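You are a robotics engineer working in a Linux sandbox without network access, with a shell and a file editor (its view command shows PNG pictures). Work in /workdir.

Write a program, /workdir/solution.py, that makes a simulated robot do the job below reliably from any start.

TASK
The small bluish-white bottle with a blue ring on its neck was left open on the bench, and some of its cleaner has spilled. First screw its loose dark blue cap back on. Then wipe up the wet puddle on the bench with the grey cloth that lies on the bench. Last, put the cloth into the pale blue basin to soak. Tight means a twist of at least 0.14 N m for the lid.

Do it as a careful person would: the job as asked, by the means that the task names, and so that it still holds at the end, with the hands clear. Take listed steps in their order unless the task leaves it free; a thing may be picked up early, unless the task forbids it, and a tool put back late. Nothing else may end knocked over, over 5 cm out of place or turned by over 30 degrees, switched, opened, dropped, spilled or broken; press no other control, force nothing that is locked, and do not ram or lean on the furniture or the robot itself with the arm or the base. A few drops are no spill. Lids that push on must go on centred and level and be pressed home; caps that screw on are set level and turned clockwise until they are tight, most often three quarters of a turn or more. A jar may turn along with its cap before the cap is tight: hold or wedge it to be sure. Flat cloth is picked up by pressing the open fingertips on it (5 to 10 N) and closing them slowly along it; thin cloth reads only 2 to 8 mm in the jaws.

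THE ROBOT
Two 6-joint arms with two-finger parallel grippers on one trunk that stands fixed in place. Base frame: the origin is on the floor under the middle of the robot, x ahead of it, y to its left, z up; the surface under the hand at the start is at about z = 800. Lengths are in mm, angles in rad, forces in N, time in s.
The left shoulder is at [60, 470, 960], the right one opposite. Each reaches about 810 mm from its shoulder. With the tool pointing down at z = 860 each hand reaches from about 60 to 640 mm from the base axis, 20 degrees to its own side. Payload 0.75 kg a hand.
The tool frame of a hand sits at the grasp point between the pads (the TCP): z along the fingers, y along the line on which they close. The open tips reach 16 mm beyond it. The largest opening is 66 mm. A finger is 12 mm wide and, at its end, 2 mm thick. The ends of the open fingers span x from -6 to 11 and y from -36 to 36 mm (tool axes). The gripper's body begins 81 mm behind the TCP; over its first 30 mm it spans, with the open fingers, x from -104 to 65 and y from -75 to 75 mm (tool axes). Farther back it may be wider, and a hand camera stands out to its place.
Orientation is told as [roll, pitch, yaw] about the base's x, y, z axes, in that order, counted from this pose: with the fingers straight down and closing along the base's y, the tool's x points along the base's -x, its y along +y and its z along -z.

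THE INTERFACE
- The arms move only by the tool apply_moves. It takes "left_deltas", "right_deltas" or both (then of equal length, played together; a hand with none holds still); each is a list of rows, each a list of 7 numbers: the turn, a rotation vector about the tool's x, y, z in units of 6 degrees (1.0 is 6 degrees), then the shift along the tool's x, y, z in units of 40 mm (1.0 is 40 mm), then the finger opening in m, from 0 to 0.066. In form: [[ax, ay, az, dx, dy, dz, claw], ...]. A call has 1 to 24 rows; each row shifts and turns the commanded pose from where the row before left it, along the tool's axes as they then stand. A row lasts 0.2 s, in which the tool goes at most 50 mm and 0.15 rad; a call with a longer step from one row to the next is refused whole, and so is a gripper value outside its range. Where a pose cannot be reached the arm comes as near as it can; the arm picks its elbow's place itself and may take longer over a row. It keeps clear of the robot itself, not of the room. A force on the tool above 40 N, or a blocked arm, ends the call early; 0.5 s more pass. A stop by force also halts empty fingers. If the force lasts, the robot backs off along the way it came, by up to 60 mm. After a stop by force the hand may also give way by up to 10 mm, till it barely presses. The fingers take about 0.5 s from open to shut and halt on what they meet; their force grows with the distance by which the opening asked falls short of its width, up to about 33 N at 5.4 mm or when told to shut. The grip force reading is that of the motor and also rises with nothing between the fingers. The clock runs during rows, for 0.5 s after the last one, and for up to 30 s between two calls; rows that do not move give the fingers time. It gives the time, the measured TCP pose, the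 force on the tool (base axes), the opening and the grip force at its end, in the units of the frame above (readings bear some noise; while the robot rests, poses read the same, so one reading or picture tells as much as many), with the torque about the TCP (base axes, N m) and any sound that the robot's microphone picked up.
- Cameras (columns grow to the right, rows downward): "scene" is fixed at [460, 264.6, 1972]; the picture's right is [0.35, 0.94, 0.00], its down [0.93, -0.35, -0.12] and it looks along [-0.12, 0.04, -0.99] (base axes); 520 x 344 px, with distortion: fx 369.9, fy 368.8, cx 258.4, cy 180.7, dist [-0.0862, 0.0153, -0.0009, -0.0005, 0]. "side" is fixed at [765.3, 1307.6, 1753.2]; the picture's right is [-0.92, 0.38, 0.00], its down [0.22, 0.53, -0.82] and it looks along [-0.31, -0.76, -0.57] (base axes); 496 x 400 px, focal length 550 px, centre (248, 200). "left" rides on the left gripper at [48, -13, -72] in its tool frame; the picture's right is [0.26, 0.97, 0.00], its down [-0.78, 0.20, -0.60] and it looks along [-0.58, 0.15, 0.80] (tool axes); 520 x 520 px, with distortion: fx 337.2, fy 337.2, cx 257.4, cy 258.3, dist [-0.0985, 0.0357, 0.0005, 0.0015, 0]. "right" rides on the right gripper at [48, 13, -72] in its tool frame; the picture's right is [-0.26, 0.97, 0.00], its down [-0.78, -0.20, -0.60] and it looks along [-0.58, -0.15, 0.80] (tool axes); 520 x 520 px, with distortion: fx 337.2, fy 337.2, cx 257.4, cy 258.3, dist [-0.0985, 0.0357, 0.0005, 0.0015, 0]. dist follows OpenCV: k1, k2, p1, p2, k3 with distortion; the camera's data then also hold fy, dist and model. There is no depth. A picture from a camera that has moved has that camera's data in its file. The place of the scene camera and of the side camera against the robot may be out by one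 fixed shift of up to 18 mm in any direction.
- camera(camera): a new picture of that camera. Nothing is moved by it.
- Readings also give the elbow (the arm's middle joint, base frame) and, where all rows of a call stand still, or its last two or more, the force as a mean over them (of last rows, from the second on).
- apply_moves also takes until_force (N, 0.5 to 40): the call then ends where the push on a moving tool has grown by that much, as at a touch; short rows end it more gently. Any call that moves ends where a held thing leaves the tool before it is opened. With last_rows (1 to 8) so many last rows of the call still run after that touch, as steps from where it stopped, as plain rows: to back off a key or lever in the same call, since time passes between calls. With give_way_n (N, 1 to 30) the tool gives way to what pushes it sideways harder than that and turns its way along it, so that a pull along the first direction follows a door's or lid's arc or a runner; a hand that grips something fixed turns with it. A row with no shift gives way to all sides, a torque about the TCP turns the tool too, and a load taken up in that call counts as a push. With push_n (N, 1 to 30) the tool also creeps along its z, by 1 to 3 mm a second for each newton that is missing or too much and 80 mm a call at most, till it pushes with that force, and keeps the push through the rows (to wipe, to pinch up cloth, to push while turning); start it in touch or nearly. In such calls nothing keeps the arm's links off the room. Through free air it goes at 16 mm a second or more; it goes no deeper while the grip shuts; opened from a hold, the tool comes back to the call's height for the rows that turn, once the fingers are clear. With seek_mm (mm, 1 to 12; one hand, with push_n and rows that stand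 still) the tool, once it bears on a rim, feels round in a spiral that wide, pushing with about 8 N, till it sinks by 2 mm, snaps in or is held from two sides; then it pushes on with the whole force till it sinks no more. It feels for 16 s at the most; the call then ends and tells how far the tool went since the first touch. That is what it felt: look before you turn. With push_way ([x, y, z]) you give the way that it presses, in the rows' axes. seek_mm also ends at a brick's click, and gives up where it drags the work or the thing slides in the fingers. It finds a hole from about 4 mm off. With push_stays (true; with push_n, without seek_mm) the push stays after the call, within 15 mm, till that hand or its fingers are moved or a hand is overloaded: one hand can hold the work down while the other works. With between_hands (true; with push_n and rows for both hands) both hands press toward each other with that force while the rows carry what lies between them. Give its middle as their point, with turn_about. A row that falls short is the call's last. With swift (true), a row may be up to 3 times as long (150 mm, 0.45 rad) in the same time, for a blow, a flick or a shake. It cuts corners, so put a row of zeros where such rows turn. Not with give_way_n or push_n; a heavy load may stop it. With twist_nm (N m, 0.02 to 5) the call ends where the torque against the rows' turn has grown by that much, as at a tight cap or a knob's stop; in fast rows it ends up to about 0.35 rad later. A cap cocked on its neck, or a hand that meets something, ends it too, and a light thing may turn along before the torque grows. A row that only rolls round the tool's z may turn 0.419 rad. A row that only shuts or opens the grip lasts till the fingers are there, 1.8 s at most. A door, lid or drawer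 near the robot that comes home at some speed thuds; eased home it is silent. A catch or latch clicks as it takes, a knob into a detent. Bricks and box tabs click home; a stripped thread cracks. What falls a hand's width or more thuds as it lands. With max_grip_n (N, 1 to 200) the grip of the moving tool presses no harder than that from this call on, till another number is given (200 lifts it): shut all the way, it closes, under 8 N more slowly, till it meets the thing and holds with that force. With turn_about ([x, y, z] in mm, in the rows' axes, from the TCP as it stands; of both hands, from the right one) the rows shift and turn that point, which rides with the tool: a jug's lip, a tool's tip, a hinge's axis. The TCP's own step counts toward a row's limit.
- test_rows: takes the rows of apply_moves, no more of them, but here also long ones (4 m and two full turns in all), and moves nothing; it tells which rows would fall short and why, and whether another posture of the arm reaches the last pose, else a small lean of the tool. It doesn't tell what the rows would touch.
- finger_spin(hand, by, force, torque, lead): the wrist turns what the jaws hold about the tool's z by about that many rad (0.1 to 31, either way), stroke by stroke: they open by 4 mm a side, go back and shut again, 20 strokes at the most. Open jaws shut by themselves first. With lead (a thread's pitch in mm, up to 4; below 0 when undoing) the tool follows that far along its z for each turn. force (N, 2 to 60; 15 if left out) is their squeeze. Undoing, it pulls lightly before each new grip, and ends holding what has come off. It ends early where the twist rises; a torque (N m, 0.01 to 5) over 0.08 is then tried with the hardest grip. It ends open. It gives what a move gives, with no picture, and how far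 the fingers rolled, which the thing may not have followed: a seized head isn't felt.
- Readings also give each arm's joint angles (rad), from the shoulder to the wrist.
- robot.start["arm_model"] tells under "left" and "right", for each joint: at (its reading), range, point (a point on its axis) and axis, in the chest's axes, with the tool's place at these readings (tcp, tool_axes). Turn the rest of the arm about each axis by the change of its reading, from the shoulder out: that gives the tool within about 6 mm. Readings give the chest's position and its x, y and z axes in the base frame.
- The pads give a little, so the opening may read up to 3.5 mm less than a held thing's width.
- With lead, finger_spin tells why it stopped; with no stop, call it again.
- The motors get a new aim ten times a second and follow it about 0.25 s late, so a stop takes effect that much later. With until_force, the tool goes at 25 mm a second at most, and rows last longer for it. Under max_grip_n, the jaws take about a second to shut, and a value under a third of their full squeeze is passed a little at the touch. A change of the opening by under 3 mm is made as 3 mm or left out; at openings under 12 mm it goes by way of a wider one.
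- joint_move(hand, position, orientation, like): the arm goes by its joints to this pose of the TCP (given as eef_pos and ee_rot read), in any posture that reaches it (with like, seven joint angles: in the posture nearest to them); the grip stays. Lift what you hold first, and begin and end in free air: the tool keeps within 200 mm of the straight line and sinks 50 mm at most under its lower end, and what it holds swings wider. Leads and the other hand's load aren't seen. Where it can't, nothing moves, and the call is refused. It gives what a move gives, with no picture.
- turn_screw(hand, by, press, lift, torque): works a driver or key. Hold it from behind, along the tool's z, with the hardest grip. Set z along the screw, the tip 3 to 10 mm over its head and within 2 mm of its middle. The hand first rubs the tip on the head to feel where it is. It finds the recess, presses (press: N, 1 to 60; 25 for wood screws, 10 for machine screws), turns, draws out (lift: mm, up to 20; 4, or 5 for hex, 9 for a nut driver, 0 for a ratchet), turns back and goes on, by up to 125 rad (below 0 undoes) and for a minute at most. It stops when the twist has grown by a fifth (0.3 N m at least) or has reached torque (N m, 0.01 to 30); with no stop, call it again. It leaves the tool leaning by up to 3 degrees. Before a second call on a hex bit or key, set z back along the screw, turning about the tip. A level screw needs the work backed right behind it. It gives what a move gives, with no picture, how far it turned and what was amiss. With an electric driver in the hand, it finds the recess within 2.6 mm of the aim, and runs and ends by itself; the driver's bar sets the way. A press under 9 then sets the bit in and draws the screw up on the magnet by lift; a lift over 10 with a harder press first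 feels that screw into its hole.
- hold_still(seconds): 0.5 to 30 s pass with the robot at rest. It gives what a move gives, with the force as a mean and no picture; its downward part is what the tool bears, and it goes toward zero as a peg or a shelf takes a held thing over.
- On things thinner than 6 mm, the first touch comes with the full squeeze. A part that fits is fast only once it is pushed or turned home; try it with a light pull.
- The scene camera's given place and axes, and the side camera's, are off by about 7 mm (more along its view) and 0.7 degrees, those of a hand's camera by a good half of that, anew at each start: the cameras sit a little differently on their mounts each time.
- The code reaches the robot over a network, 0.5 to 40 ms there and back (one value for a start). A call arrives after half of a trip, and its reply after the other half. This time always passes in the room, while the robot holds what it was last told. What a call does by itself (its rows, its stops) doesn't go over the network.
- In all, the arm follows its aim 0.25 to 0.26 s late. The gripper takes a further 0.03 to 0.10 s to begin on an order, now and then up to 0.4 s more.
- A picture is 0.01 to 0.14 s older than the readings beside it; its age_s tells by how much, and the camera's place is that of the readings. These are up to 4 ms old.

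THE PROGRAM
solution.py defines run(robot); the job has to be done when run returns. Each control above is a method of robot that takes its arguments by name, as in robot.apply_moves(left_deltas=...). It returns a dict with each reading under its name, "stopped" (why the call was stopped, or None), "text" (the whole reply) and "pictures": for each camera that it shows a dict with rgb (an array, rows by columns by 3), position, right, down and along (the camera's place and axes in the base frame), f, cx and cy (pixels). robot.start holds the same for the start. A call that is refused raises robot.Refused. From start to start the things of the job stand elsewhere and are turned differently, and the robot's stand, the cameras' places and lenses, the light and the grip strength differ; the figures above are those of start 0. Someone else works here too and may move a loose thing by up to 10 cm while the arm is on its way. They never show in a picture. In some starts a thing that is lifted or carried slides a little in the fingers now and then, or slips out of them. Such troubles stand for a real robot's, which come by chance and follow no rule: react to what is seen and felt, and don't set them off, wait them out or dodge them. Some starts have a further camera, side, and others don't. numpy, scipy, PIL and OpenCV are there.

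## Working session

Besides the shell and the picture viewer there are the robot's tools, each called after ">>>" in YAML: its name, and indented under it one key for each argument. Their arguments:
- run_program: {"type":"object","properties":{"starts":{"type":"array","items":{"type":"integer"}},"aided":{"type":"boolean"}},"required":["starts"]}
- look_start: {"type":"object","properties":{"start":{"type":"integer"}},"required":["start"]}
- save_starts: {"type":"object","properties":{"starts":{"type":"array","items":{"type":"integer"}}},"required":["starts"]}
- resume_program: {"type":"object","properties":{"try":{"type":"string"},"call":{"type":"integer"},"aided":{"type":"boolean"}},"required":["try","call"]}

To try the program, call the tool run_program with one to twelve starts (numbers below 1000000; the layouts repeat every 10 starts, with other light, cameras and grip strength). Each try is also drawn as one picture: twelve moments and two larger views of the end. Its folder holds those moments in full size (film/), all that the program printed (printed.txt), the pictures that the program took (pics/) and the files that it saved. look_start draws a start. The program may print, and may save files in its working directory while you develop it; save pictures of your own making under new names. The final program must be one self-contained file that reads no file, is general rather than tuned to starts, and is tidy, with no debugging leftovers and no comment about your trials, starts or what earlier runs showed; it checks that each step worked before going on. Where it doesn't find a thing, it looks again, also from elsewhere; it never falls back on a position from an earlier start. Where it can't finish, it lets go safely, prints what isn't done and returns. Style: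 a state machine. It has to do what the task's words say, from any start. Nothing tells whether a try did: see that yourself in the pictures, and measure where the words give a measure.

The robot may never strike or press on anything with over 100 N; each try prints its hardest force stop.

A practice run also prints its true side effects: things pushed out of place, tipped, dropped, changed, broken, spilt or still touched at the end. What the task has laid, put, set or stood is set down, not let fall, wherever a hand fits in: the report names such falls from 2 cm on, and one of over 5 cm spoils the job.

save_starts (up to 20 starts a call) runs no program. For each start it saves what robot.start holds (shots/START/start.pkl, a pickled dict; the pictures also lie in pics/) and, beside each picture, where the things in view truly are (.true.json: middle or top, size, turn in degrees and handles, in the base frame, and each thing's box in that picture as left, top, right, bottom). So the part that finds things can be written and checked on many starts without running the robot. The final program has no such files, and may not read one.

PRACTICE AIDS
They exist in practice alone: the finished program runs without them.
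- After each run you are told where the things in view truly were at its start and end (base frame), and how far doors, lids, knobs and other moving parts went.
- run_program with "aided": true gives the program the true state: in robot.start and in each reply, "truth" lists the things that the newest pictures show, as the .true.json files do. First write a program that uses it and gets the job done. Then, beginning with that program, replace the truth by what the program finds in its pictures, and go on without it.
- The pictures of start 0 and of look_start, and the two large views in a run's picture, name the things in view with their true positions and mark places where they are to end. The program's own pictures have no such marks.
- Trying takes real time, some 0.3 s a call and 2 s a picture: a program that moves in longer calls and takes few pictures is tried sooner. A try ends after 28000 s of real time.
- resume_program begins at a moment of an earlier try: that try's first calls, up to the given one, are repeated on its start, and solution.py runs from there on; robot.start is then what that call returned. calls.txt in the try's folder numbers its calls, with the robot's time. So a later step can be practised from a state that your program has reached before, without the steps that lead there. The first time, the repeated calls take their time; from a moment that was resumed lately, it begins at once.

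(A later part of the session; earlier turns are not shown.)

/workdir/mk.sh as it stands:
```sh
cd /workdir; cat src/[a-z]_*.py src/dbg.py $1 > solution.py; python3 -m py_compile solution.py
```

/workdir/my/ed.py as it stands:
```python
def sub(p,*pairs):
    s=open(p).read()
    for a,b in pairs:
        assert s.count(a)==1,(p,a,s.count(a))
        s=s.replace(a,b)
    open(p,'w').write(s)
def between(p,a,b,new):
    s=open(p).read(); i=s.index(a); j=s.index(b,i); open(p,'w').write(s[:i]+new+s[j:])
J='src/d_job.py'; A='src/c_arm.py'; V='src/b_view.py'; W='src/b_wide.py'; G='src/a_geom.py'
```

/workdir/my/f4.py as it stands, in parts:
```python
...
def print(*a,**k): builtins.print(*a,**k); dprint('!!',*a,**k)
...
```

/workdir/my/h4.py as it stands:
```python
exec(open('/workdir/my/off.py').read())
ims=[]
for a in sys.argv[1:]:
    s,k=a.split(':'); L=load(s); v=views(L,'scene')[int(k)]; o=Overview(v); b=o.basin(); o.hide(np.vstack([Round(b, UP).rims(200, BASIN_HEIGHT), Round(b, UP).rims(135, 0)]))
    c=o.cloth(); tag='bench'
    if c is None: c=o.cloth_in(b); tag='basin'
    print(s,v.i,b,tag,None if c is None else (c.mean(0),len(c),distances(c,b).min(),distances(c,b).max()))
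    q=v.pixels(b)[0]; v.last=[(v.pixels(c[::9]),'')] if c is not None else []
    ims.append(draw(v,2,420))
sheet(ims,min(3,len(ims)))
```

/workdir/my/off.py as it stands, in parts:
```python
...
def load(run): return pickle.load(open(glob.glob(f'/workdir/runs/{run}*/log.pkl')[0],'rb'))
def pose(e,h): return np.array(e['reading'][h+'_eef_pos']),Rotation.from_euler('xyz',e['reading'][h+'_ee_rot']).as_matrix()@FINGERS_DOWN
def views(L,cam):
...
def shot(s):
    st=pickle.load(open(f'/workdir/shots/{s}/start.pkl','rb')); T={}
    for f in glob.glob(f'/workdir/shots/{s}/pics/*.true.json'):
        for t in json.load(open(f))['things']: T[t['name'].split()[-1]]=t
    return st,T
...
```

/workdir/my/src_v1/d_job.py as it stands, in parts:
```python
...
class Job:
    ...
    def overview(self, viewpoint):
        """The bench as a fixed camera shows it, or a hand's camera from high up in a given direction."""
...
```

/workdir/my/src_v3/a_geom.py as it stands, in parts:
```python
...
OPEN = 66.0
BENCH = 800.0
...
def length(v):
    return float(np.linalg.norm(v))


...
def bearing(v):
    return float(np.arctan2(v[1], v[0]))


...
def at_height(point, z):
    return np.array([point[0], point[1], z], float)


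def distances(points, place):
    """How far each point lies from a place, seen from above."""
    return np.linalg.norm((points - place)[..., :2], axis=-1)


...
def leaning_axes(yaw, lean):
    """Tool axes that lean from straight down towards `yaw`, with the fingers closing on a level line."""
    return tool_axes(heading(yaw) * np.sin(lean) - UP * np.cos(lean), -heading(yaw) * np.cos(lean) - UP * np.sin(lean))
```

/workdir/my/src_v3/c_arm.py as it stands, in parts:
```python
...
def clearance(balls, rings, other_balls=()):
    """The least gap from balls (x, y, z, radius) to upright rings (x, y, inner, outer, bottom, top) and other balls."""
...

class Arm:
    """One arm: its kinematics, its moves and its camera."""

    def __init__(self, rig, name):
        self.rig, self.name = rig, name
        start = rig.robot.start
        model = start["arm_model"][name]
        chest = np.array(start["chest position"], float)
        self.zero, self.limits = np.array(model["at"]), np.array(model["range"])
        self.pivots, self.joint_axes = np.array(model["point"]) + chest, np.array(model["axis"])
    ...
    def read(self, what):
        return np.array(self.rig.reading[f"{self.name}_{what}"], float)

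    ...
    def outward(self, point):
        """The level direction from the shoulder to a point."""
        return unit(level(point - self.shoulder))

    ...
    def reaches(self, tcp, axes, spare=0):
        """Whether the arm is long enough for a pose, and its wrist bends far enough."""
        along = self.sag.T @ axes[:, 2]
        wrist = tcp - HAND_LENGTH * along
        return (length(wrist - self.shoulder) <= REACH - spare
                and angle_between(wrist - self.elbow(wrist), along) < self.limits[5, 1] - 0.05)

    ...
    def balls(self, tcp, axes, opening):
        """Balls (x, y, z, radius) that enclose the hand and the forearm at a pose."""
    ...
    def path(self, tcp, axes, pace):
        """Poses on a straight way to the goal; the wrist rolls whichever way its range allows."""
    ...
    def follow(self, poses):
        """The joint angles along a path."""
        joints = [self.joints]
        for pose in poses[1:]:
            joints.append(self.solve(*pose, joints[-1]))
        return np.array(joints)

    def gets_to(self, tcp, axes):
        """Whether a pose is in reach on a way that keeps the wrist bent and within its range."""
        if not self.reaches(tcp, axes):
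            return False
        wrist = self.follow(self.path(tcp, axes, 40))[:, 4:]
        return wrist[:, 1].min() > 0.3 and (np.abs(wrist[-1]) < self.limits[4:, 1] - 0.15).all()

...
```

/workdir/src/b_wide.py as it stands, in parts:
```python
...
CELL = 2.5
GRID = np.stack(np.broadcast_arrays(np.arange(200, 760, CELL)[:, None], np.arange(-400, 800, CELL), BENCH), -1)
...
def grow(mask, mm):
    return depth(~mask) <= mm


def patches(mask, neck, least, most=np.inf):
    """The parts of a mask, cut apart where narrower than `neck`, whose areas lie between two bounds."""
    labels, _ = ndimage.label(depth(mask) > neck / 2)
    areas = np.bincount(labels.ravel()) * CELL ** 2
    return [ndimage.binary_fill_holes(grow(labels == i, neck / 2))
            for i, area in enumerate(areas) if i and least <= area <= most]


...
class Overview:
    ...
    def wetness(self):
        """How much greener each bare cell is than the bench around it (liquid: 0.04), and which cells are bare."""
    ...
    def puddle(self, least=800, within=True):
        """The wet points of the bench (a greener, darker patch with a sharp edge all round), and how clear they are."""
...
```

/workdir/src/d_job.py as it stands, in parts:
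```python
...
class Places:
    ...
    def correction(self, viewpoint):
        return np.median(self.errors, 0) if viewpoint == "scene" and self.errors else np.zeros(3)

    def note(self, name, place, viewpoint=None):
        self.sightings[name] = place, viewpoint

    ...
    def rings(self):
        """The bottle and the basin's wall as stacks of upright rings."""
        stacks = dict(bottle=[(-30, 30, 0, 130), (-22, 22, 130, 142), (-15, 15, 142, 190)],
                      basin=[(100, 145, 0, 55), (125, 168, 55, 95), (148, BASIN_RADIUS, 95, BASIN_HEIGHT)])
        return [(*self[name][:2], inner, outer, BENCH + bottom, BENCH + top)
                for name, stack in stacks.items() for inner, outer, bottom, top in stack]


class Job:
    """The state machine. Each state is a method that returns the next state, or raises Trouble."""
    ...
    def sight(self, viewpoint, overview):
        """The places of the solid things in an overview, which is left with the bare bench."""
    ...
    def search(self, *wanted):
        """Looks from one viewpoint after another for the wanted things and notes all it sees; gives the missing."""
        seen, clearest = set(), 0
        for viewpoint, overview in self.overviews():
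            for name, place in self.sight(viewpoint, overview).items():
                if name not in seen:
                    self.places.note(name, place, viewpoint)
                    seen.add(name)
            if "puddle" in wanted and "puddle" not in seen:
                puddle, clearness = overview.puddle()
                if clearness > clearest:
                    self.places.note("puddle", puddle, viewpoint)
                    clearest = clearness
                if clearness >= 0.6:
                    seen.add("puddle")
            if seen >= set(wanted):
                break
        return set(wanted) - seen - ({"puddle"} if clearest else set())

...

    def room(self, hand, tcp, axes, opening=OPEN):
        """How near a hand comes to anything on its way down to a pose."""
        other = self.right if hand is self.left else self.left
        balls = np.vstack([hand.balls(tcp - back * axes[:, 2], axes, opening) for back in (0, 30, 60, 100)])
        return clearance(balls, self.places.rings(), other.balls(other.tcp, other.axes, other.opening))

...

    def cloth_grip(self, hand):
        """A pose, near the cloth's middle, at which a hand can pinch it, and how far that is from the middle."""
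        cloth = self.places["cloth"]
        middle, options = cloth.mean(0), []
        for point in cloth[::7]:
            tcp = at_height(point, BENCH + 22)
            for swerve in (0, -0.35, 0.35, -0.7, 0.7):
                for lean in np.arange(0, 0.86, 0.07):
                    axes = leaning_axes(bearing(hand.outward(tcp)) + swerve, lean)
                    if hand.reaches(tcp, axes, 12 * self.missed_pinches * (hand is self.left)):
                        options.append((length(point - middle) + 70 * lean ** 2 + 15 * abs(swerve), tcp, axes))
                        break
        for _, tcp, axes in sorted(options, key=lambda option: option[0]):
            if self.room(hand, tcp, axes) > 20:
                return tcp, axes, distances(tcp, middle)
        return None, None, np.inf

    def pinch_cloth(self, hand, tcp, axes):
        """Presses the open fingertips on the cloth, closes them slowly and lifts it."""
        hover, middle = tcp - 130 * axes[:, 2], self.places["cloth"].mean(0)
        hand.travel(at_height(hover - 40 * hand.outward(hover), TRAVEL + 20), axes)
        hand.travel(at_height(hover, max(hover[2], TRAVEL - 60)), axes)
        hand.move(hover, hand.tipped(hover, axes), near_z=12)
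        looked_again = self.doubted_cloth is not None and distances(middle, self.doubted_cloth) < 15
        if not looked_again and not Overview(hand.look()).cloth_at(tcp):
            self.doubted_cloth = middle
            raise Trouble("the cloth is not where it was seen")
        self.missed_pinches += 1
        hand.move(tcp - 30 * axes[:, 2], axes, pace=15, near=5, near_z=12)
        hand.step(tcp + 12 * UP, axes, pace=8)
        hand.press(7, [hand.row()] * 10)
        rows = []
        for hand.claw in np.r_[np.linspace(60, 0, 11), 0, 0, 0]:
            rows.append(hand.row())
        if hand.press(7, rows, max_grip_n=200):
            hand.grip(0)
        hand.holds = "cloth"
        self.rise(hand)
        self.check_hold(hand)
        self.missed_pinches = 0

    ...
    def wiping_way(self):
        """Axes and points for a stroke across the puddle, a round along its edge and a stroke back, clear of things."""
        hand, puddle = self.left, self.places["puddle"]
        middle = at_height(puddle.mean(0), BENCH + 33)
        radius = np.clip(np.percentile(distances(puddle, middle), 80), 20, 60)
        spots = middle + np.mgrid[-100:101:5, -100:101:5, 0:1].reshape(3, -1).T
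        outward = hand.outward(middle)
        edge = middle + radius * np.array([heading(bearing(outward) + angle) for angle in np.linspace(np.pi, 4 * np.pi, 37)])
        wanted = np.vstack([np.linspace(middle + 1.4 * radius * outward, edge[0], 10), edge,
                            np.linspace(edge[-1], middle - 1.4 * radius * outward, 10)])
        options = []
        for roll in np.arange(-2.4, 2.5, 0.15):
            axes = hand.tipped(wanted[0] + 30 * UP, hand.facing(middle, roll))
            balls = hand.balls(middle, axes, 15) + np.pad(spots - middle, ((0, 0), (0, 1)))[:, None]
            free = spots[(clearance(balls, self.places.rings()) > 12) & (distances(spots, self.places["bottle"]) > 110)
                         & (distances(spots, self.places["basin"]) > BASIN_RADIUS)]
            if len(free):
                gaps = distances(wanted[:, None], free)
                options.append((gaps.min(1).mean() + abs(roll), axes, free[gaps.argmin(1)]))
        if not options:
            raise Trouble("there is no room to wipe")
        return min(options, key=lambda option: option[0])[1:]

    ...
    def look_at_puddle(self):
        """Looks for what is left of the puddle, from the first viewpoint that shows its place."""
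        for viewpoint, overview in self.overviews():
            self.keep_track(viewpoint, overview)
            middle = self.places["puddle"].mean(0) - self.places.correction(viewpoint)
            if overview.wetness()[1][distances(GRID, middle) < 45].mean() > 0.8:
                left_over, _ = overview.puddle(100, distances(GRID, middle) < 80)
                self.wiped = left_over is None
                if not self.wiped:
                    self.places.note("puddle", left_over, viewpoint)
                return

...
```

```bash
cd /workdir && python3 - <<'EOF'
exec(open('my/ed.py').read())
sub(W,('''def patches(mask,''','''def cells(points):
    """The mask of the cells in which these points lie."""
    mask = np.zeros(GRID.shape[:2], bool)
    indices = np.round((points - GRID[0, 0])[:, :2] / CELL).astype(int)
    mask[tuple(np.clip(indices, 0, np.subtract(mask.shape, 1)).T)] = True
    return mask


def patches(mask,'''))
sub(A,('''class Arm:
''','''def shifted(balls, shifts):
    """One copy of the balls for each shift."""
    return balls + np.insert(shifts, 3, 0, axis=-1)[..., None, :]


class Arm:
'''))
sub(J,('''    def room(self, hand, tcp, axes, opening=OPEN):
        """How near a hand comes to anything on its way down to a pose."""''','''    def room(self, hand, tcp, axes, opening=OPEN, shifts=(0, 0, 0)):
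        """How near a hand comes to anything on its way down to a pose, or to each of several shifted ones."""'''),
('''        return clearance(balls, self.places.rings(), other.balls(''','''        return clearance(shifted(balls, shifts), self.places.rings(), other.balls('''),
('''            balls = hand.balls(middle, axes, 15) + np.pad(spots - middle, ((0, 0), (0, 1)))[:, None]
''','''            balls = shifted(hand.balls(middle, axes, 15), spots - middle)
'''),
('''                    self.places.note("puddle", puddle, viewpoint)
                    clearest''','''                    self.places.note("puddle", puddle, viewpoint)
                    self.places.note("still wet", puddle, viewpoint)
                    clearest'''),
('''        hand, puddle = self.left, self.places["puddle"]
''','''        hand, puddle = self.left, self.places["still wet"]
'''),
('''            middle = self.places["puddle"].mean(0) - self.places.correction(viewpoint)
            if overview.wetness()[1][distances(GRID, middle) < 45].mean() > 0.8:
                left_over, _ = overview.puddle(100, distances(GRID, middle) < 80)
                self.wiped = left_over is None
                if not self.wiped:
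                    self.places.note("puddle", left_over, viewpoint)
                return''','''            place = cells(self.places["puddle"] - self.places.correction(viewpoint))
            if overview.wetness()[1][grow(place, 8)].mean() > 0.8:
                left_over, _ = overview.puddle(100, grow(place, 22))
                self.wiped = left_over is None
                if not self.wiped:
                    self.places.note("still wet", left_over, viewpoint)
                return'''),
('''        for name, place in self.sight(viewpoint, overview).items():
            if name in ("bottle", "basin") and 20 < distances(place + self.places.correction(viewpoint), self.places[name]) < 140:
                self.places.note(name, place, viewpoint)
''','''        for name, place in self.sight(viewpoint, overview).items():
            if name in ("bottle", "basin"):
                moved = distances(place + self.places.correction(viewpoint), self.places[name])
                if (20 if viewpoint == "scene" else 50) < moved < 140:
                    self.places.note(name, place, viewpoint)
'''))
between(J,'    def cloth_grip(self, hand):','    def pinch_cloth(','''    def cloth_grip(self, hand):
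        """A pose, near the cloth's middle, at which a hand can pinch it, and how far that is from the middle."""
        cloth = self.places["cloth"]
        middle, shifts = at_height(cloth.mean(0), BENCH + 22), cloth[::7] - cloth.mean(0)
        spare, options = 12 * self.missed_pinches * (hand is self.left), []
        for swerve in 0.35 * np.arange(-8, 9):
            for lean in 0.07 * np.arange(-6, 13):
                axes = leaning_axes(bearing(hand.outward(middle)) + swerve, lean)
                options += [(length(shift) + 70 * lean ** 2 + 15 * abs(swerve), middle + shift, axes)
                            for shift in shifts[self.room(hand, middle, axes, OPEN, shifts) > 20]]
        for _, tcp, axes in sorted(options, key=lambda option: option[0]):
            if hand.reaches(tcp, axes, spare) and hand.gets_to(tcp, axes):
                return tcp, axes, distances(tcp, middle)
        return None, None, np.inf

''')
EOF
cat > my/h8.py <<'EOF'
exec(open('/workdir/my/off.py').read())
import time
class R:
    class Refused(Exception): pass
    def camera(s,camera): return dict(pictures=s.pics)
for a in sys.argv[1:]:
    s,k=a.split(':'); L=load(s); V=views(L,'scene'); v=V[int(k)]
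    r=R(); r.start=shot(0)[0]; r.pics=v.e['pictures']; job=Job(r); job.rig.reading=dict(v.e['reading']); job.capped=job.seated=True; job.viewpoints=['scene']
    job.search('cloth')
    for h in(job.left,job.right):
        t=time.time(); tcp,axes,off=job.cloth_grip(h)
        print(a,h.name,job.places['cloth'].mean(0),tcp,None if tcp is None else (axes[:,2]*100,axes[:,0]*100,h.follow(h.path(tcp,axes,40))[-1]),round(off),'%.1fs'%(time.time()-t))
EOF
python3 my/h8.py 027_start39:-1 027_start35:-1 023_start100:2 023_start104:2 023_start109:2 023_start107:2 023_start102:2; for s in 100 104 109 107 102; do python3 - <<EOF
exec(open('/workdir/my/off.py').read())
L=load('023_start$s'); e=[e for e in L if e['args'].get('push_n')==7][0]; print(pose(e,'left')[0],pose(e,'left')[1][:,2]*100,np.array(e['reading']['left_joint angles']))
EOF
done
```

```text
027_start39:-1 left [429.4 231.4 815. ] [429.4 224.2 822. ] (array([-11.9,  39. , -91.3]), array([-26.7,  87.3,  40.8]), array([ 0.7,  0.7, -0. ,  1.3, -0.2,  1.4, -0.5])) 7 3.2s
[519.3 -40.7 825.6] [ 33.2 -36.8 -86.9] [0.8 1.1 0.  0.7 0.  0.9 0. ]
[552.4 -88.4 827.8] [ 50.3 -57.  -64.9] [ 0.8  1.2  0.   0.6 -0.   0.5 -0. ]
[572.5 -36.3 825.8] [ 47.  -46.1 -75.2] [ 0.8  1.1  0.   0.7 -0.   0.6  0. ]
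[529.3 -74.7 830.2] [ 25.2 -66.5 -70.3] [ 0.8  1.1  0.   0.7  0.5  0.7 -0.7]
[ 523.3 -100.3  826.9] [ 45.  -55.3 -70.1] [ 0.9  1.2  0.   0.6  0.   0.6 -0. ]Traceback (most recent call last):
  File "/workdir/my/h8.py", line 12, in <module>
    print(a,h.name,job.places['cloth'].mean(0),tcp,None if tcp is None else (axes[:,2]*100,axes[:,0]*100,h.follow(h.path(tcp,axes,40))[-1]),round(off),'%.1fs'%(time.time()-t))
                                                                                                                                            ~~~~~^^^^^
OverflowError: cannot convert float infinity to integer
```

```bash
cd /workdir && sed -i 's/,round(off),/,"%.0f"%off,/' my/h8.py && python3 my/h8.py 027_start39:-1 027_start35:-1 023_start100:2 023_start104:2 023_start109:2 023_start107:2 023_start102:2 | sed 's/array//g'
```

```text
027_start39:-1 left [429.4 231.4 815. ] [429.4 224.2 822. ] (([-11.9,  39. , -91.3]), ([-26.7,  87.3,  40.8]), ([ 0.7,  0.7, -0. ,  1.3, -0.2,  1.4, -0.5])) 7 3.5s
027_start39:-1 right [429.4 231.4 815. ] None None inf 3.6s
027_start35:-1 left [503.4 328.  800. ] [507.5 337.5 822. ] (([ -5.7, -40.4, -91.3]), ([ 12.7,  90.4, -40.8]), ([ 0.1,  0.6, -0. ,  1.6,  0.5,  1. , -1.9])) 10 2.9s
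027_start35:-1 right [503.4 328.  800. ] None None inf 2.6s
023_start100:2 left [532.7 -37.6 815. ] [535.  -37.4 822. ] (([ 36.2, -38.9, -84.7]), ([-57.7,  62. , -53.1]), ([ 0.8,  1.1, -0. ,  0.7,  0. ,  0.8, -0. ])) 2 7.5s
023_start100:2 right [532.7 -37.6 815. ] [535.  -37.4 822. ] (([ 20.4,  18.7, -96.1]), ([-70.9, -64.9, -27.6]), ([ 0.7,  1.1, -0. ,  0.7,  0. ,  1.1, -0. ])) 2 7.2s
023_start104:2 left [550.3 -85.5 815. ] [540.7 -77.3 822. ] (([ 46.1, -52.2, -71.8]), ([-47.5,  53.8, -69.6]), ([ 0.9,  1.1, -0. ,  0.7, -0. ,  0.6,  0. ])) 13 6.5s
023_start104:2 right [550.3 -85.5 815. ] [553.  -87.2 822. ] (([ 16.4,  12.9, -97.8]), ([-77. , -60.4, -20.8]), ([ 0.7,  1. , -0. ,  0.7,  0. ,  1.2, -0. ])) 3 6.5s
023_start109:2 left [568.2 -42.6 815. ] [562.  -42.5 822. ] (([ 45.3, -45.8, -76.5]), ([-53.8,  54.3, -64.4]), ([ 0.8,  1.1, -0. ,  0.7, -0. ,  0.7,  0. ])) 6 6.4s
023_start109:2 right [568.2 -42.6 815. ] [569.4 -40.  822. ] (([ 31.2,  26.2, -91.3]), ([-69.9, -58.8, -40.8]), ([ 0.7,  1. , -0. ,  0.7, -0. ,  1. ,  0. ])) 3 6.6s
023_start107:2 left [ 515.9 -102.7  815. ] [520.9 -79.4 822. ] (([ 22. , -66. , -71.8]), ([-22.7,  68.1, -69.6]), ([ 0.8,  1.1, -0. ,  0.7,  0.5,  0.7, -0.7])) 24 6.9s
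023_start107:2 right [ 515.9 -102.7  815. ] [ 516. -104.  822.] (([   0.,    0., -100.]), ([-77.9, -62.7,  -0. ]), ([ 0.7,  1. , -0. ,  0.7, -0. ,  1.4, -0. ])) 1 6.4s
023_start102:2 left [521.6 -80.3 815. ] [519.9 -75.7 822. ] (([ 41.4, -49.4, -76.5]), ([-49.1,  58.6, -64.4]), ([ 0.9,  1.1, -0. ,  0.7,  0. ,  0.6, -0. ])) 5 6.7s
023_start102:2 right [521.6 -80.3 815. ] [524.8 -83.1 822. ] (([ 10.7,   9. , -99. ]), ([-75.7, -63.9, -14. ]), ([ 0.7,  1. , -0. ,  0.8,  0. ,  1.2, -0. ])) 4 7.0s
```

```bash
cd /workdir && python3 - <<'EOF'
exec(open('my/ed.py').read())
between(J,'    def cloth_grip(self, hand):','    def pinch_cloth(','''    def cloth_grip(self, hand):
        """A pose, near the cloth's middle, at which a hand can pinch it, and how far that is from the middle."""
        cloth = self.places["cloth"]
        middle = at_height(cloth.mean(0), BENCH + 22)
        shifts = np.array(sorted(cloth - cloth.mean(0), key=length)[::len(cloth) // 80 + 1])
        spare = 12 * self.missed_pinches * (hand is self.left)
        best, least = (None, None, np.inf), np.inf
        for cost, swerve, lean in sorted((70 * lean ** 2 + 15 * abs(swerve), swerve, lean)
                                         for swerve in 0.35 * np.arange(-8, 9) for lean in 0.07 * np.arange(-6, 13)):
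            if cost > least:
                break
            axes = leaning_axes(bearing(hand.outward(middle)) + swerve, lean)
            for shift in shifts[self.room(hand, middle, axes, OPEN, shifts) > 20]:
                tcp = middle + shift
                if cost + length(shift) < least and hand.reaches(tcp, axes, spare) and hand.gets_to(tcp, axes):
                    best, least = (tcp, axes, length(shift)), cost + length(shift)
        return best

''')
EOF
python3 my/h8.py 027_start39:-1 027_start35:-1 023_start100:2 023_start104:2 023_start109:2 023_start107:2 023_start102:2 | sed 's/array//g' | grep left
cat my/wrap.py > my/f4b.py; sed -n '/^PLAN/,$p' my/f4.py | sed "s/^PLAN=.*/PLAN={0:('inspect',1,.4),1:('inspect',1,.45),2:('inspect',1,.5),4:('inspect',1,.42),5:('inspect',1,.5),6:('inspect',1,.48),7:('inspect',1,.55),8:('wipe',6,.9),9:('inspect',1,.42)}/" >> my/f4b.py; sh mk.sh my/f4b.py
```

```text
027_start39:-1 left [429.4 231.4 815. ] [429.4 221.8 822. ] (([-24.6,  32.5, -91.3]), ([-55. ,  72.9,  40.8]), ([ 0.6,  0.8, -0. ,  1.2, -0.1,  1.5, -0.3])) 10 1.1s
027_start35:-1 left [503.4 328.  800. ] [507.5 342.5 822. ] (([ -3.8, -27.4, -96.1]), ([ 13.4,  95.2, -27.6]), ([ 0.2,  0.6, -0. ,  1.6,  0.3,  1. , -1.7])) 15 1.8s
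023_start100:2 left [532.7 -37.6 815. ] [532.5 -37.4 822. ] (([ 36.2, -38.9, -84.7]), ([-57.7,  62. , -53.1]), ([ 0.8,  1.1, -0. ,  0.7,  0. ,  0.8, -0. ])) 0 1.1s
023_start104:2 left [550.3 -85.5 815. ] [550.6 -84.7 822. ] (([ 49.3, -55.8, -66.7]), ([-44.2,  50.1, -74.5]), ([ 0.8,  1.2, -0. ,  0.6,  0. ,  0.5, -0. ])) 1 2.3s
023_start109:2 left [568.2 -42.6 815. ] [569.4 -42.5 822. ] (([ 49. , -49.4, -71.8]), ([-50.5,  51. , -69.6]), ([ 0.8,  1.1, -0. ,  0.7,  0. ,  0.5, -0. ])) 1 2.1s
023_start107:2 left [ 515.9 -102.7  815. ] [535.7 -54.7 822. ] (([ 36.7, -46.1, -80.8]), ([-50.3,  63.2, -58.9]), ([ 0.8,  1.1, -0. ,  0.6,  0.1,  0.8, -0.1])) 52 2.4s
023_start102:2 left [521.6 -80.3 815. ] [522.3 -80.6 822. ] (([ 41.4, -49.4, -76.5]), ([-49.1,  58.6, -64.4]), ([ 0.9,  1.1, -0. ,  0.6,  0. ,  0.7, -0. ])) 1 1.3s
```

>>> run_program:
  starts: [30,31,32,34,35,36,37,39]
  aided: true

```text
start 30: the program ran to its end; ended at 209 s after 130 calls; force stops 0; side effects: none; picture: runs/028_start30/film.png
truly, at the start (base frame, mm): tile wash bottle middle [286.0, 29.0, 891.0], turned -147.0 degrees; square grey cloth middle [519.0, -43.0, 818.0], its own corners [[547.0, 30.0, 803.0], [478.0, -51.0, 803.0], [532.0, -193.0, 803.0], [433.0, -22.0, 804.0]], 33% lying open; pale blue basin middle [469.0, 518.0, 866.0], turned -18.0 degrees; lid middle [310.0, 170.0, 814.0], turned -90.0 degrees
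truly, at the end (base frame, mm): tile wash bottle middle [291.0, 26.0, 891.0], turned -150.0 degrees; square grey cloth middle [471.0, 527.0, 827.0], its own corners [[392.0, 505.0, 807.0], [504.0, 502.0, 830.0], [536.0, 470.0, 814.0], [476.0, 458.0, 807.0]], 26% lying open; pale blue basin middle [469.0, 518.0, 866.0], turned -18.0 degrees
truly, parts that move: spray bottle trigger turns from 0 (shut) to 20 (open) degrees: -0 at the start, -0 to -0 on the way, -0 at the end; blue bench drawer slides from 0 (shut) to 330 (open) mm: 0 at the start, 0 to 0 on the way, 0 at the end
INJECT drop inspect [ 419.2  294.3 1152.1]
inspect: the cloth is not in the fingers
The job is done.

start 31: the program ran to its end; ended at 204 s after 122 calls; force stops 0; side effects: none; picture: runs/028_start31/film.png
truly, at the start (base frame, mm): tile wash bottle middle [297.0, 35.0, 891.0], turned -106.0 degrees; square grey cloth middle [519.0, -93.0, 818.0], its own corners [[547.0, -20.0, 803.0], [478.0, -101.0, 803.0], [532.0, -242.0, 803.0], [433.0, -72.0, 804.0]], 33% lying open; pale blue basin middle [479.0, 462.0, 866.0], turned -11.0 degrees; lid middle [310.0, 120.0, 814.0], turned -90.0 degrees
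truly, at the end (base frame, mm): tile wash bottle middle [280.0, 26.0, 891.0], turned -110.0 degrees; square grey cloth middle [478.0, 457.0, 830.0], its own corners [[504.0, 423.0, 807.0], [458.0, 418.0, 823.0], [517.0, 447.0, 807.0], [553.0, 418.0, 812.0]], 23% lying open; pale blue basin middle [479.0, 462.0, 866.0], turned -11.0 degrees
truly, parts that move: spray bottle trigger turns from 0 (shut) to 20 (open) degrees: -0 at the start, -0 to -0 on the way, -0 at the end
INJECT drop inspect [ 438.5  251.2 1155. ]
inspect: the cloth is not in the fingers
The job is done.

start 32: the program ran to its end; ended at 216 s after 133 calls; force stops 0; side effects: none; picture: runs/028_start32/film.png
truly, at the start (base frame, mm): tile wash bottle middle [300.0, 9.0, 891.0], turned -25.0 degrees; square grey cloth middle [519.0, -93.0, 818.0], its own corners [[547.0, -20.0, 803.0], [478.0, -101.0, 803.0], [532.0, -242.0, 803.0], [433.0, -72.0, 804.0]], 33% lying open; pale blue basin middle [441.0, 473.0, 866.0], turned -114.0 degrees; lid middle [310.0, 120.0, 814.0], turned -90.0 degrees
truly, at the end (base frame, mm): tile wash bottle middle [295.0, 5.0, 891.0], turned -20.0 degrees; square grey cloth middle [455.0, 451.0, 830.0], its own corners [[426.0, 503.0, 807.0], [419.0, 496.0, 811.0], [391.0, 457.0, 828.0], [407.0, 527.0, 821.0]], 21% lying open; pale blue basin middle [441.0, 473.0, 866.0], turned -114.0 degrees
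truly, parts that move: spray bottle trigger turns from 0 (shut) to 20 (open) degrees: -0 at the start, -0 to -0 on the way, -0 at the end; blue bench drawer slides from 0 (shut) to 330 (open) mm: 0 at the start, 0 to 0 on the way, 0 at the end
INJECT drop inspect [ 419.4  287.5 1160.1]
inspect: the cloth is not in the fingers
The job is done.

start 34: the program ran to its end; ended at 246 s after 141 calls; force stops 0; side effects: none; picture: runs/028_start34/film.png
truly, at the start (base frame, mm): tile wash bottle middle [289.0, 17.0, 891.0], turned 124.0 degrees; square grey cloth middle [569.0, -93.0, 818.0], its own corners [[597.0, -20.0, 803.0], [528.0, -101.0, 803.0], [582.0, -243.0, 803.0], [483.0, -72.0, 804.0]], 33% lying open; pale blue basin middle [424.0, 459.0, 866.0], turned -99.0 degrees; lid middle [360.0, 120.0, 814.0], turned -90.0 degrees
truly, at the end (base frame, mm): tile wash bottle middle [287.0, 22.0, 891.0], turned 130.0 degrees; square grey cloth middle [403.0, 481.0, 827.0], its own corners [[433.0, 446.0, 821.0], [310.0, 443.0, 819.0], [477.0, 512.0, 807.0], [418.0, 401.0, 825.0]], 25% lying open; pale blue basin middle [424.0, 459.0, 866.0], turned -99.0 degrees
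truly, parts that move: yellow bench drawer slides from 0 (shut) to 330 (open) mm: 0 at the start, 0 to 0 on the way, 0 at the end; green bench drawer slides from 0 (shut) to 330 (open) mm: 0 at the start, 0 to 0 on the way, 0 at the end; spray bottle trigger turns from 0 (shut) to 20 (open) degrees: -0 at the start, -0 to -0 on the way, -0 at the end
INJECT drop inspect [ 433.2  246.5 1153.2]
inspect: the cloth is not in the fingers
The job is done.

start 35: the program ran to its end; ended at 165 s after 100 calls; force stops 0; side effects: none; picture: runs/028_start35/film.png
truly, at the start (base frame, mm): tile wash bottle middle [314.0, 76.0, 891.0], turned 118.0 degrees; square grey cloth middle [519.0, -43.0, 818.0], its own corners [[547.0, 30.0, 803.0], [478.0, -51.0, 803.0], [532.0, -192.0, 803.0], [433.0, -22.0, 804.0]], 33% lying open; pale blue basin middle [511.0, 402.0, 866.0], turned -91.0 degrees; lid middle [310.0, 170.0, 814.0], turned -90.0 degrees
truly, at the end (base frame, mm): tile wash bottle middle [296.0, 60.0, 891.0], turned 117.0 degrees; square grey cloth middle [489.0, 296.0, 859.0], its own corners [[476.0, 364.0, 807.0], [444.0, 298.0, 882.0], [448.0, 211.0, 890.0], [438.0, 348.0, 829.0]], 21% lying open; pale blue basin middle [511.0, 402.0, 866.0], turned -91.0 degrees; lid middle [296.0, 60.0, 972.0], turned 106.0 degrees
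truly, parts that move: spray bottle trigger turns from 0 (shut) to 20 (open) degrees: -0 at the start, -0 to -0 on the way, -0 at the end
INJECT drop inspect [ 453.5  271.3 1150.1]
inspect: the cloth is not in the fingers
The job is done.

start 36: the program ran to its end; ended at 198 s after 120 calls; force stops 0; side effects: none; picture: runs/028_start36/film.png
truly, at the start (base frame, mm): tile wash bottle middle [266.0, 71.0, 891.0], turned 10.0 degrees; square grey cloth middle [519.0, -43.0, 818.0], its own corners [[547.0, 30.0, 803.0], [478.0, -51.0, 803.0], [532.0, -192.0, 803.0], [433.0, -22.0, 804.0]], 33% lying open; pale blue basin middle [575.0, 470.0, 866.0], turned -5.0 degrees; lid middle [310.0, 170.0, 814.0], turned -90.0 degrees
truly, at the end (base frame, mm): tile wash bottle middle [261.0, 71.0, 891.0], turned 10.0 degrees; square grey cloth middle [565.0, 468.0, 834.0], its own corners [[569.0, 437.0, 807.0], [566.0, 460.0, 833.0], [617.0, 488.0, 853.0], [616.0, 443.0, 807.0]], 22% lying open; pale blue basin middle [575.0, 470.0, 866.0], turned -5.0 degrees; lid middle [261.0, 71.0, 972.0], turned -22.0 degrees
truly, parts that move: spray bottle trigger turns from 0 (shut) to 20 (open) degrees: -0 at the start, -0 to -0 on the way, -0 at the end
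INJECT drop inspect [ 476.4  295.4 1149.1]
inspect: the cloth is not in the fingers
The job is done.

start 37: the program ran to its end; ended at 178 s after 111 calls; force stops 0; side effects: none; picture: runs/028_start37/film.png
truly, at the start (base frame, mm): tile wash bottle middle [381.0, -53.0, 891.0], turned -20.0 degrees; square grey cloth middle [519.0, -93.0, 818.0], its own corners [[547.0, -20.0, 803.0], [478.0, -101.0, 803.0], [532.0, -242.0, 803.0], [433.0, -72.0, 804.0]], 33% lying open; pale blue basin middle [426.0, 436.0, 866.0], turned -175.0 degrees; lid middle [310.0, 120.0, 814.0], turned -90.0 degrees
truly, at the end (base frame, mm): tile wash bottle middle [381.0, -59.0, 891.0], turned -26.0 degrees; square grey cloth middle [441.0, 370.0, 831.0], its own corners [[372.0, 374.0, 808.0], [401.0, 330.0, 876.0], [425.0, 359.0, 855.0], [381.0, 408.0, 827.0]], 23% lying open; pale blue basin middle [426.0, 436.0, 866.0], turned -175.0 degrees
truly, parts that move: spray bottle trigger turns from 0 (shut) to 20 (open) degrees: -0 at the start, -0 to -0 on the way, -0 at the end
INJECT drop inspect [ 416.7  302.7 1158. ]
inspect: the cloth is not in the fingers
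The job is done.

start 39: the program ran to its end; ended at 409 s after 265 calls; force stops 0; side effects: none; picture: runs/028_start39/film.png
truly, at the start (base frame, mm): tile wash bottle middle [328.0, 17.0, 891.0], turned 3.0 degrees; square grey cloth middle [569.0, -43.0, 818.0], its own corners [[597.0, 30.0, 803.0], [528.0, -51.0, 803.0], [582.0, -192.0, 803.0], [483.0, -22.0, 804.0]], 33% lying open; pale blue basin middle [464.0, 461.0, 866.0], turned 179.0 degrees; lid middle [360.0, 170.0, 814.0], turned -90.0 degrees
truly, at the end (base frame, mm): tile wash bottle middle [329.0, 16.0, 891.0], turned 5.0 degrees; square grey cloth middle [470.0, 469.0, 825.0], its own corners [[464.0, 424.0, 806.0], [394.0, 421.0, 807.0], [455.0, 491.0, 806.0], [456.0, 451.0, 809.0]], 33% lying open; pale blue basin middle [464.0, 461.0, 866.0], turned 179.0 degrees
truly, parts that move: yellow bench drawer slides from 0 (shut) to 330 (open) mm: 0 at the start, 0 to 0 on the way, 0 at the end; green bench drawer slides from 0 (shut) to 330 (open) mm: 0 at the start, 0 to 0 on the way, 0 at the end; spray bottle trigger turns from 0 (shut) to 20 (open) degrees: -0 at the start, -0 to -0 on the way, -0 at the end
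seat_cap: the cap has slid in the fingers
seat_cap: the cap has slid in the fingers
INJECT drop inspect [ 450.8  286.4 1157.3]
inspect: the cloth is not in the fingers
The job is done.
```

```bash
cd /workdir && grep -v "twist\|seen basin" runs/028_start39/dbg.txt | cut -c1-190 | sed -n '7,100p' | grep -v "find_bottle (.*})$" ; python3 my/h4.py 028_start35:-1 028_start37:-1 028_start34:-1
```

```text
  true ([329.0, 17.0, 892.0], 0, 3.0) ([360.0, 170.0, 814.0], 0, -90.0) ([569.0, -43.0, 818.0], None, None)
== survey t=22.3 call=19
== pick_cap t=22.3 call=20
  [23] find_cap (array([355.4, 168.5, 810.4]), array([0.9, 6.3]), {'body': 0.99, 'all': 0.99})
  [26] find_cap (array([356.9, 169.7, 810.6]), array([0.1, 0.5]), {'body': 0.95, 'all': 0.95})
  [28] find_cap (array([357.5, 171.4, 812.6]), array([-0.3,  0.7]), {'body': 0.95, 'all': 0.95})
  true ([329.0, 18.0, 892.0], 0, 3.0) ([360.0, 170.0, 814.0], 0, -90.0) ([569.0, -43.0, 818.0], None, None)
== lift_cap t=44.4 call=35
  true ([330.0, 18.0, 892.0], 0, 3.0) ([357.0, 173.0, 1040.0], 2, -88.0) ([569.0, -43.0, 818.0], None, None)
== seat_cap t=47.9 call=37
== slide_bottle t=47.9 call=37 [315.  35. 800.]
  true ([312.0, 39.0, 892.0], 0, 3.0) ([357.0, 173.0, 1042.0], 2, -88.0) ([569.0, -43.0, 818.0], None, None)
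  off [ 9.8 14.4 66.2] sup 0.82 true [ 9.  13.  64.2] 0 3
  [43] in hand [ 0.2 -0.   2.3] [ 4.4 -0.2] 26.6  off [ 1.3 -3.8 47. ] sup 0.81 true [ 0.  -2.  43.2] 0 1
  [45] in hand [0.  0.  2.5] [ 3.7 -0. ] 26.6  off [-1.4 -2.1 19.7] sup 0.87 true [-2.  -2.  16.2] 0 1
  [47] in hand [-0.1  0.1  2.7] [3.2 0.1] 26.6  off [ 0.3 -0.6 13.6] sup 0.90 true [ 0.   0.  11.2] 0 1
  [49] in hand [-0.1  0.1  2.7] [ 3.3 -0.1] 26.6  off [0.1 0.8 8.1] sup 0.92 true [1.  1.  6.2] 0 2
  [54] in hand [-0.   0.   2.5] [ 3.4 -0.3] 26.6  off [-0.6  1.8 20.2] sup 0.87 true [ 0.   3.  18.2] 0 1
  [56] in hand [-0.   0.   2.5] [ 3.4 -0.3] 26.6  off [ 0.4  0.5 21.4] sup 0.87 true [ 1.   1.  19.2] 0 0
  [58] in hand [0.  0.  2.5] [ 3.7 -0.2] 26.6  off [-0.7 -2.1 19.5] sup 0.92 true [ 0.  -1.  16.2] 0 0
  [60] in hand [-0.   0.   2.5] [ 3.7 -0.3] 26.6  off [ 0.3 -3.9 18.7] sup 0.90 true [ 0.  -3.  16.2] 0 0
  [62] in hand [-0.1  0.1  2.6] [3.5 0. ] 26.6  off [-0.1 -3.1 11.3] sup 0.86 true [ 0.  -2.   9.2] 0 0
  [64] in hand [-0.1  0.   2.6] [ 3.7 -0.4] 26.6  off [-1.2 -1.8  5.3] sup 0.90 true [-1.  -2.   2.2] 0 1
  [69] in hand [-0.   0.   2.5] [ 3.5 -0. ] 26.6  off [-2.3 -0.3 20.5] sup 0.87 true [-2.   0.  18.2] 0 0
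  [71] in hand [-0.1  0.1  2.6] [3.5 0.2] 26.6  off [-1.1 -2.3 19.5] sup 0.91 true [-1.  -2.  16.2] 0 0
  [73] in hand [-0.2  0.1  2.7] [3.  0.2] 26.6  off [-0.2 -2.7 19. ] sup 0.90 true [ 0.  -2.  17.2] 0 0
  [75] in hand [-0.   0.1  2.5] [3.9 0. ] 26.6  off [ 0.2 -2.5 15.3] sup 0.89 true [ 0.  -2.  12.2] 0 0
  [77] in hand [-0.1  0.1  2.6] [3.5 0.1] 26.6  off [-0.2 -1.4 10.3] sup 0.90 true [ 0.  -1.   7.2] 0 1
  [83] in hand [1.1 0.4 2.9] [14.1  0.4] 26.4  true ([311.0, 42.0, 892.0], 0, 3.0) ([311.0, 39.0, 1012.0], 15, 0.0) ([569.0, -43.0, 818.0], None, None)
!! seat_cap: the cap has slid in the fingers
== recover t=111.9 call=83
== lay_down t=111.9 call=83
  true ([311.0, 42.0, 892.0], 0, 3.0) ([353.0, 174.0, 814.0], 0, -91.0) ([569.0, -43.0, 818.0], None, None)
  true ([311.0, 43.0, 892.0], 0, 3.0) ([353.0, 174.0, 814.0], 0, -91.0) ([569.0, -43.0, 818.0], None, None)
== survey t=130.8 call=93
== pick_cap t=130.8 call=94
  [97] find_cap (array([347.3, 169.1, 807.1]), array([3.5, 7.1]), {'body': 0.99, 'all': 0.99})
  [100] find_cap (array([352.7, 173. , 808. ]), array([-15.5,   1.2]), {'body': 0.94, 'all': 0.94})
  [102] find_cap (array([350.7, 175.2, 813.2]), array([0.4, 0.6]), {'body': 0.95, 'all': 0.95})
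  true ([310.0, 42.0, 892.0], 0, 3.0) ([352.0, 173.0, 814.0], 0, -91.0) ([569.0, -43.0, 818.0], None, None)
== lift_cap t=150.4 call=106
  true ([310.0, 42.0, 892.0], 0, 3.0) ([348.0, 179.0, 1037.0], 2, -89.0) ([569.0, -43.0, 818.0], None, None)
== seat_cap t=153.9 call=108
  off [11.7  9.8 64.3] sup 0.80 true [12.   9.  62.2] 0 3
  [112] in hand [ 1.2 -0.1  5.4] [ 4.4 -0.3] 26.4  off [-0.3 -3.1 47.2] sup 0.86 true [ 0.  -2.  43.2] 0 2
  [114] in hand [1.  0.1 5.7] [3.8 0.4] 26.4  off [-2.2 -2.4 19.1] sup 0.90 true [-2.  -2.  15.2] 0 1
  [116] in hand [0.9 0.1 5.8] [3.4 0.2] 26.4  off [-0.   0.2 11.5] sup 0.88 true [1.  1.  9.2] 0 1
  [118] in hand [1.1 0.  5.6] [ 4.1 -0. ] 26.4  off [ 0.6  0.4 10.8] sup 0.93 true [1.  1.  8.2] 0 1
  [124] in hand [0.9 0.  5.7] [ 3.4 -0.2] 26.4  off [ 0.9  0.1 27. ] sup 0.83 true [ 1.   1.  25.2] 0 1
  [126] in hand [0.9 0.  5.7] [ 3.2 -0.1] 26.4  off [ 2.2 -1.6 26.9] sup 0.83 true [ 2.  -1.  25.2] 0 1
  [128] in hand [0.9 0.  5.7] [ 3.7 -0.3] 26.4  off [-0.4 -1.9 15.4] sup 0.91 true [ 0.  -2.  14.2] 0 0
  [130] in hand [0.9 0.1 5.7] [3.5 0. ] 26.4  off [-1.  -2.6 12.3] sup 0.87 true [-1.  -2.  11.2] 0 0
  [132] in hand [0.9 0.  5.7] [ 3.7 -0.1] 26.4  off [-1.9 -2.   8.8] sup 0.92 true [-2.  -1.   7.2] 0 0
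  [134] in hand [0.9 0.1 5.8] [ 3.5 -0. ] 26.4  off [-1.9 -2.   7.4] sup 0.91 true [-2.  -1.   5.2] 0 0
  [136] in hand [0.9 0.  5.7] [ 3.6 -0.2] 26.4  off [-1.2 -1.5  6.6] sup 0.89 true [-1.  -1.   5.2] 0 0
  [141] in hand [1.1 0.1 5.8] [7.5 0.8] 26.4  off [-1.2 -0.3 20.3] sup 0.88 true [-2.   0.  18.2] 0 6
  [143] in hand [1.  0.2 6. ] [7. 1.] 26.4  off [-0.4 -0.6 19.9] sup 0.89 true [-1.  -1.  17.2] 0 6
  [145] in hand [ 1.5 -0.   5.4] [ 8.7 -0.3] 26.4  true ([310.0, 42.0, 892.0], 0, 3.0) ([310.0, 41.0, 1011.0], 6, 22.0) ([569.0, -43.0, 818.0], None, None)
!! seat_cap: the cap has slid in the fingers
== recover t=202.9 call=145
== lay_down t=202.9 call=145
  true ([310.0, 42.0, 891.0], 0, 3.0) ([307.0, 192.0, 814.0], 0, -71.0) ([569.0, -43.0, 818.0], None, None)
  true ([310.0, 42.0, 892.0], 0, 3.0) ([307.0, 192.0, 814.0], 0, -71.0) ([569.0, -43.0, 818.0], None, None)
== survey t=221.6 call=155
== pick_cap t=221.6 call=156
  [159] find_cap (array([302.5, 185.2, 804.6]), array([0.9, 9.1]), {'body': 0.98, 'all': 0.98})
  [162] find_cap (array([307.3, 191.3, 808.3]), array([-14.6,  -4.3]), {'body': 0.94, 'all': 0.94})
  [164] find_cap (array([305.1, 192.8, 812.4]), array([-0.6,  1. ]), {'body': 0.95, 'all': 0.95})
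  true ([310.0, 42.0, 892.0], 0, 3.0) ([307.0, 191.0, 814.0], 0, -72.0) ([569.0, -43.0, 818.0], None, None)
== lift_cap t=241.5 call=169
  true ([310.0, 42.0, 891.0], 0, 3.0) ([305.0, 197.0, 1039.0], 2, -69.0) ([569.0, -43.0, 818.0], None, None)
== seat_cap t=245.0 call=171
  off [13.3  8.7 66.3] sup 0.80 true [13.   8.  66.2] 0 3
  [175] in hand [-0.2  0.3  4. ] [1.8 0.8] 26.4  off [ 3.1 -2.8 33.9] sup 0.87 true [ 3.  -2.  31.2] 0 1
  [177] in hand [0.1 0.2 3.7] [3.2 0.3] 26.4  off [-1.4 -1.6 15.4] sup 0.91 true [-2.  -1.  13.2] 0 1
  [179] in hand [0.3 0.1 3.5] [3.8 0.3] 26.4  off [-1.1 -0.6 13.7] sup 0.90 true [-1.   0.  12.2] 0 1
  [181] in hand [0.4 0.1 3.4] [ 3.9 -0.3] 26.4  off [ 0.5  0.4 12.7] sup 0.89 true [ 1.   1.  11.2] 0 1
  [183] in hand [0.4 0.  3.4] [ 4.  -0.2] 26.4  off [0.5 1.3 9.2] sup 0.92 true [1.  1.  8.2] 0 1
  [185] in hand [0.4 0.1 3.4] [ 4.1 -0.2] 26.4  off [0.5 1.2 9.7] sup 0.91 true [1.  1.  8.2] 0 1
  [187] in hand [0.4 0.1 3.4] [ 4.1 -0.2] 26.4  off [ 0.7  0.2 10.2] sup 0.88 true [1.  0.  8.2] 0 1
  true ([310.0, 42.0, 892.0], 0, 3.0) ([310.0, 42.0, 976.0], 0, 24.0) ([569.0, -43.0, 818.0], None, None)
== tighten t=269.8 call=189
  [199] find_cap (array([308.8,  42.1, 974.1]), array([-4.3, -0.7]), {'body': 0.94, 'all': 0.94})
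  turned 4.688
  true ([311.0, 41.0, 892.0], 0, 2.0) ([311.0, 41.0, 973.0], 0, 114.0) ([569.0, -43.0, 818.0], None, None)
== release_bottle t=295.0 call=202
== slide_bottle t=295.0 call=202 [324.3  18.1 800. ]
  true ([329.0, 17.0, 892.0], 1, 3.0) ([329.0, 16.0, 973.0], 1, 114.0) ([569.0, -43.0, 818.0], None, None)
028_start35 100 [519.9 394.8 800. ] basin (array([499.2, 306.5, 800. ]), 483, np.float64(62.766288487672185), np.float64(131.3918869554245))
028_start37 111 [434.8 438.  800. ] basin (array([458.3, 398.2, 800. ]), 473, np.float64(18.01610575193018), np.float64(81.97162219223063))
028_start34 141 [417.9 455.2 800. ] basin (array([381.2, 480.6, 800. ]), 476, np.float64(25.739527451081088), np.float64(72.76699450805755))
```

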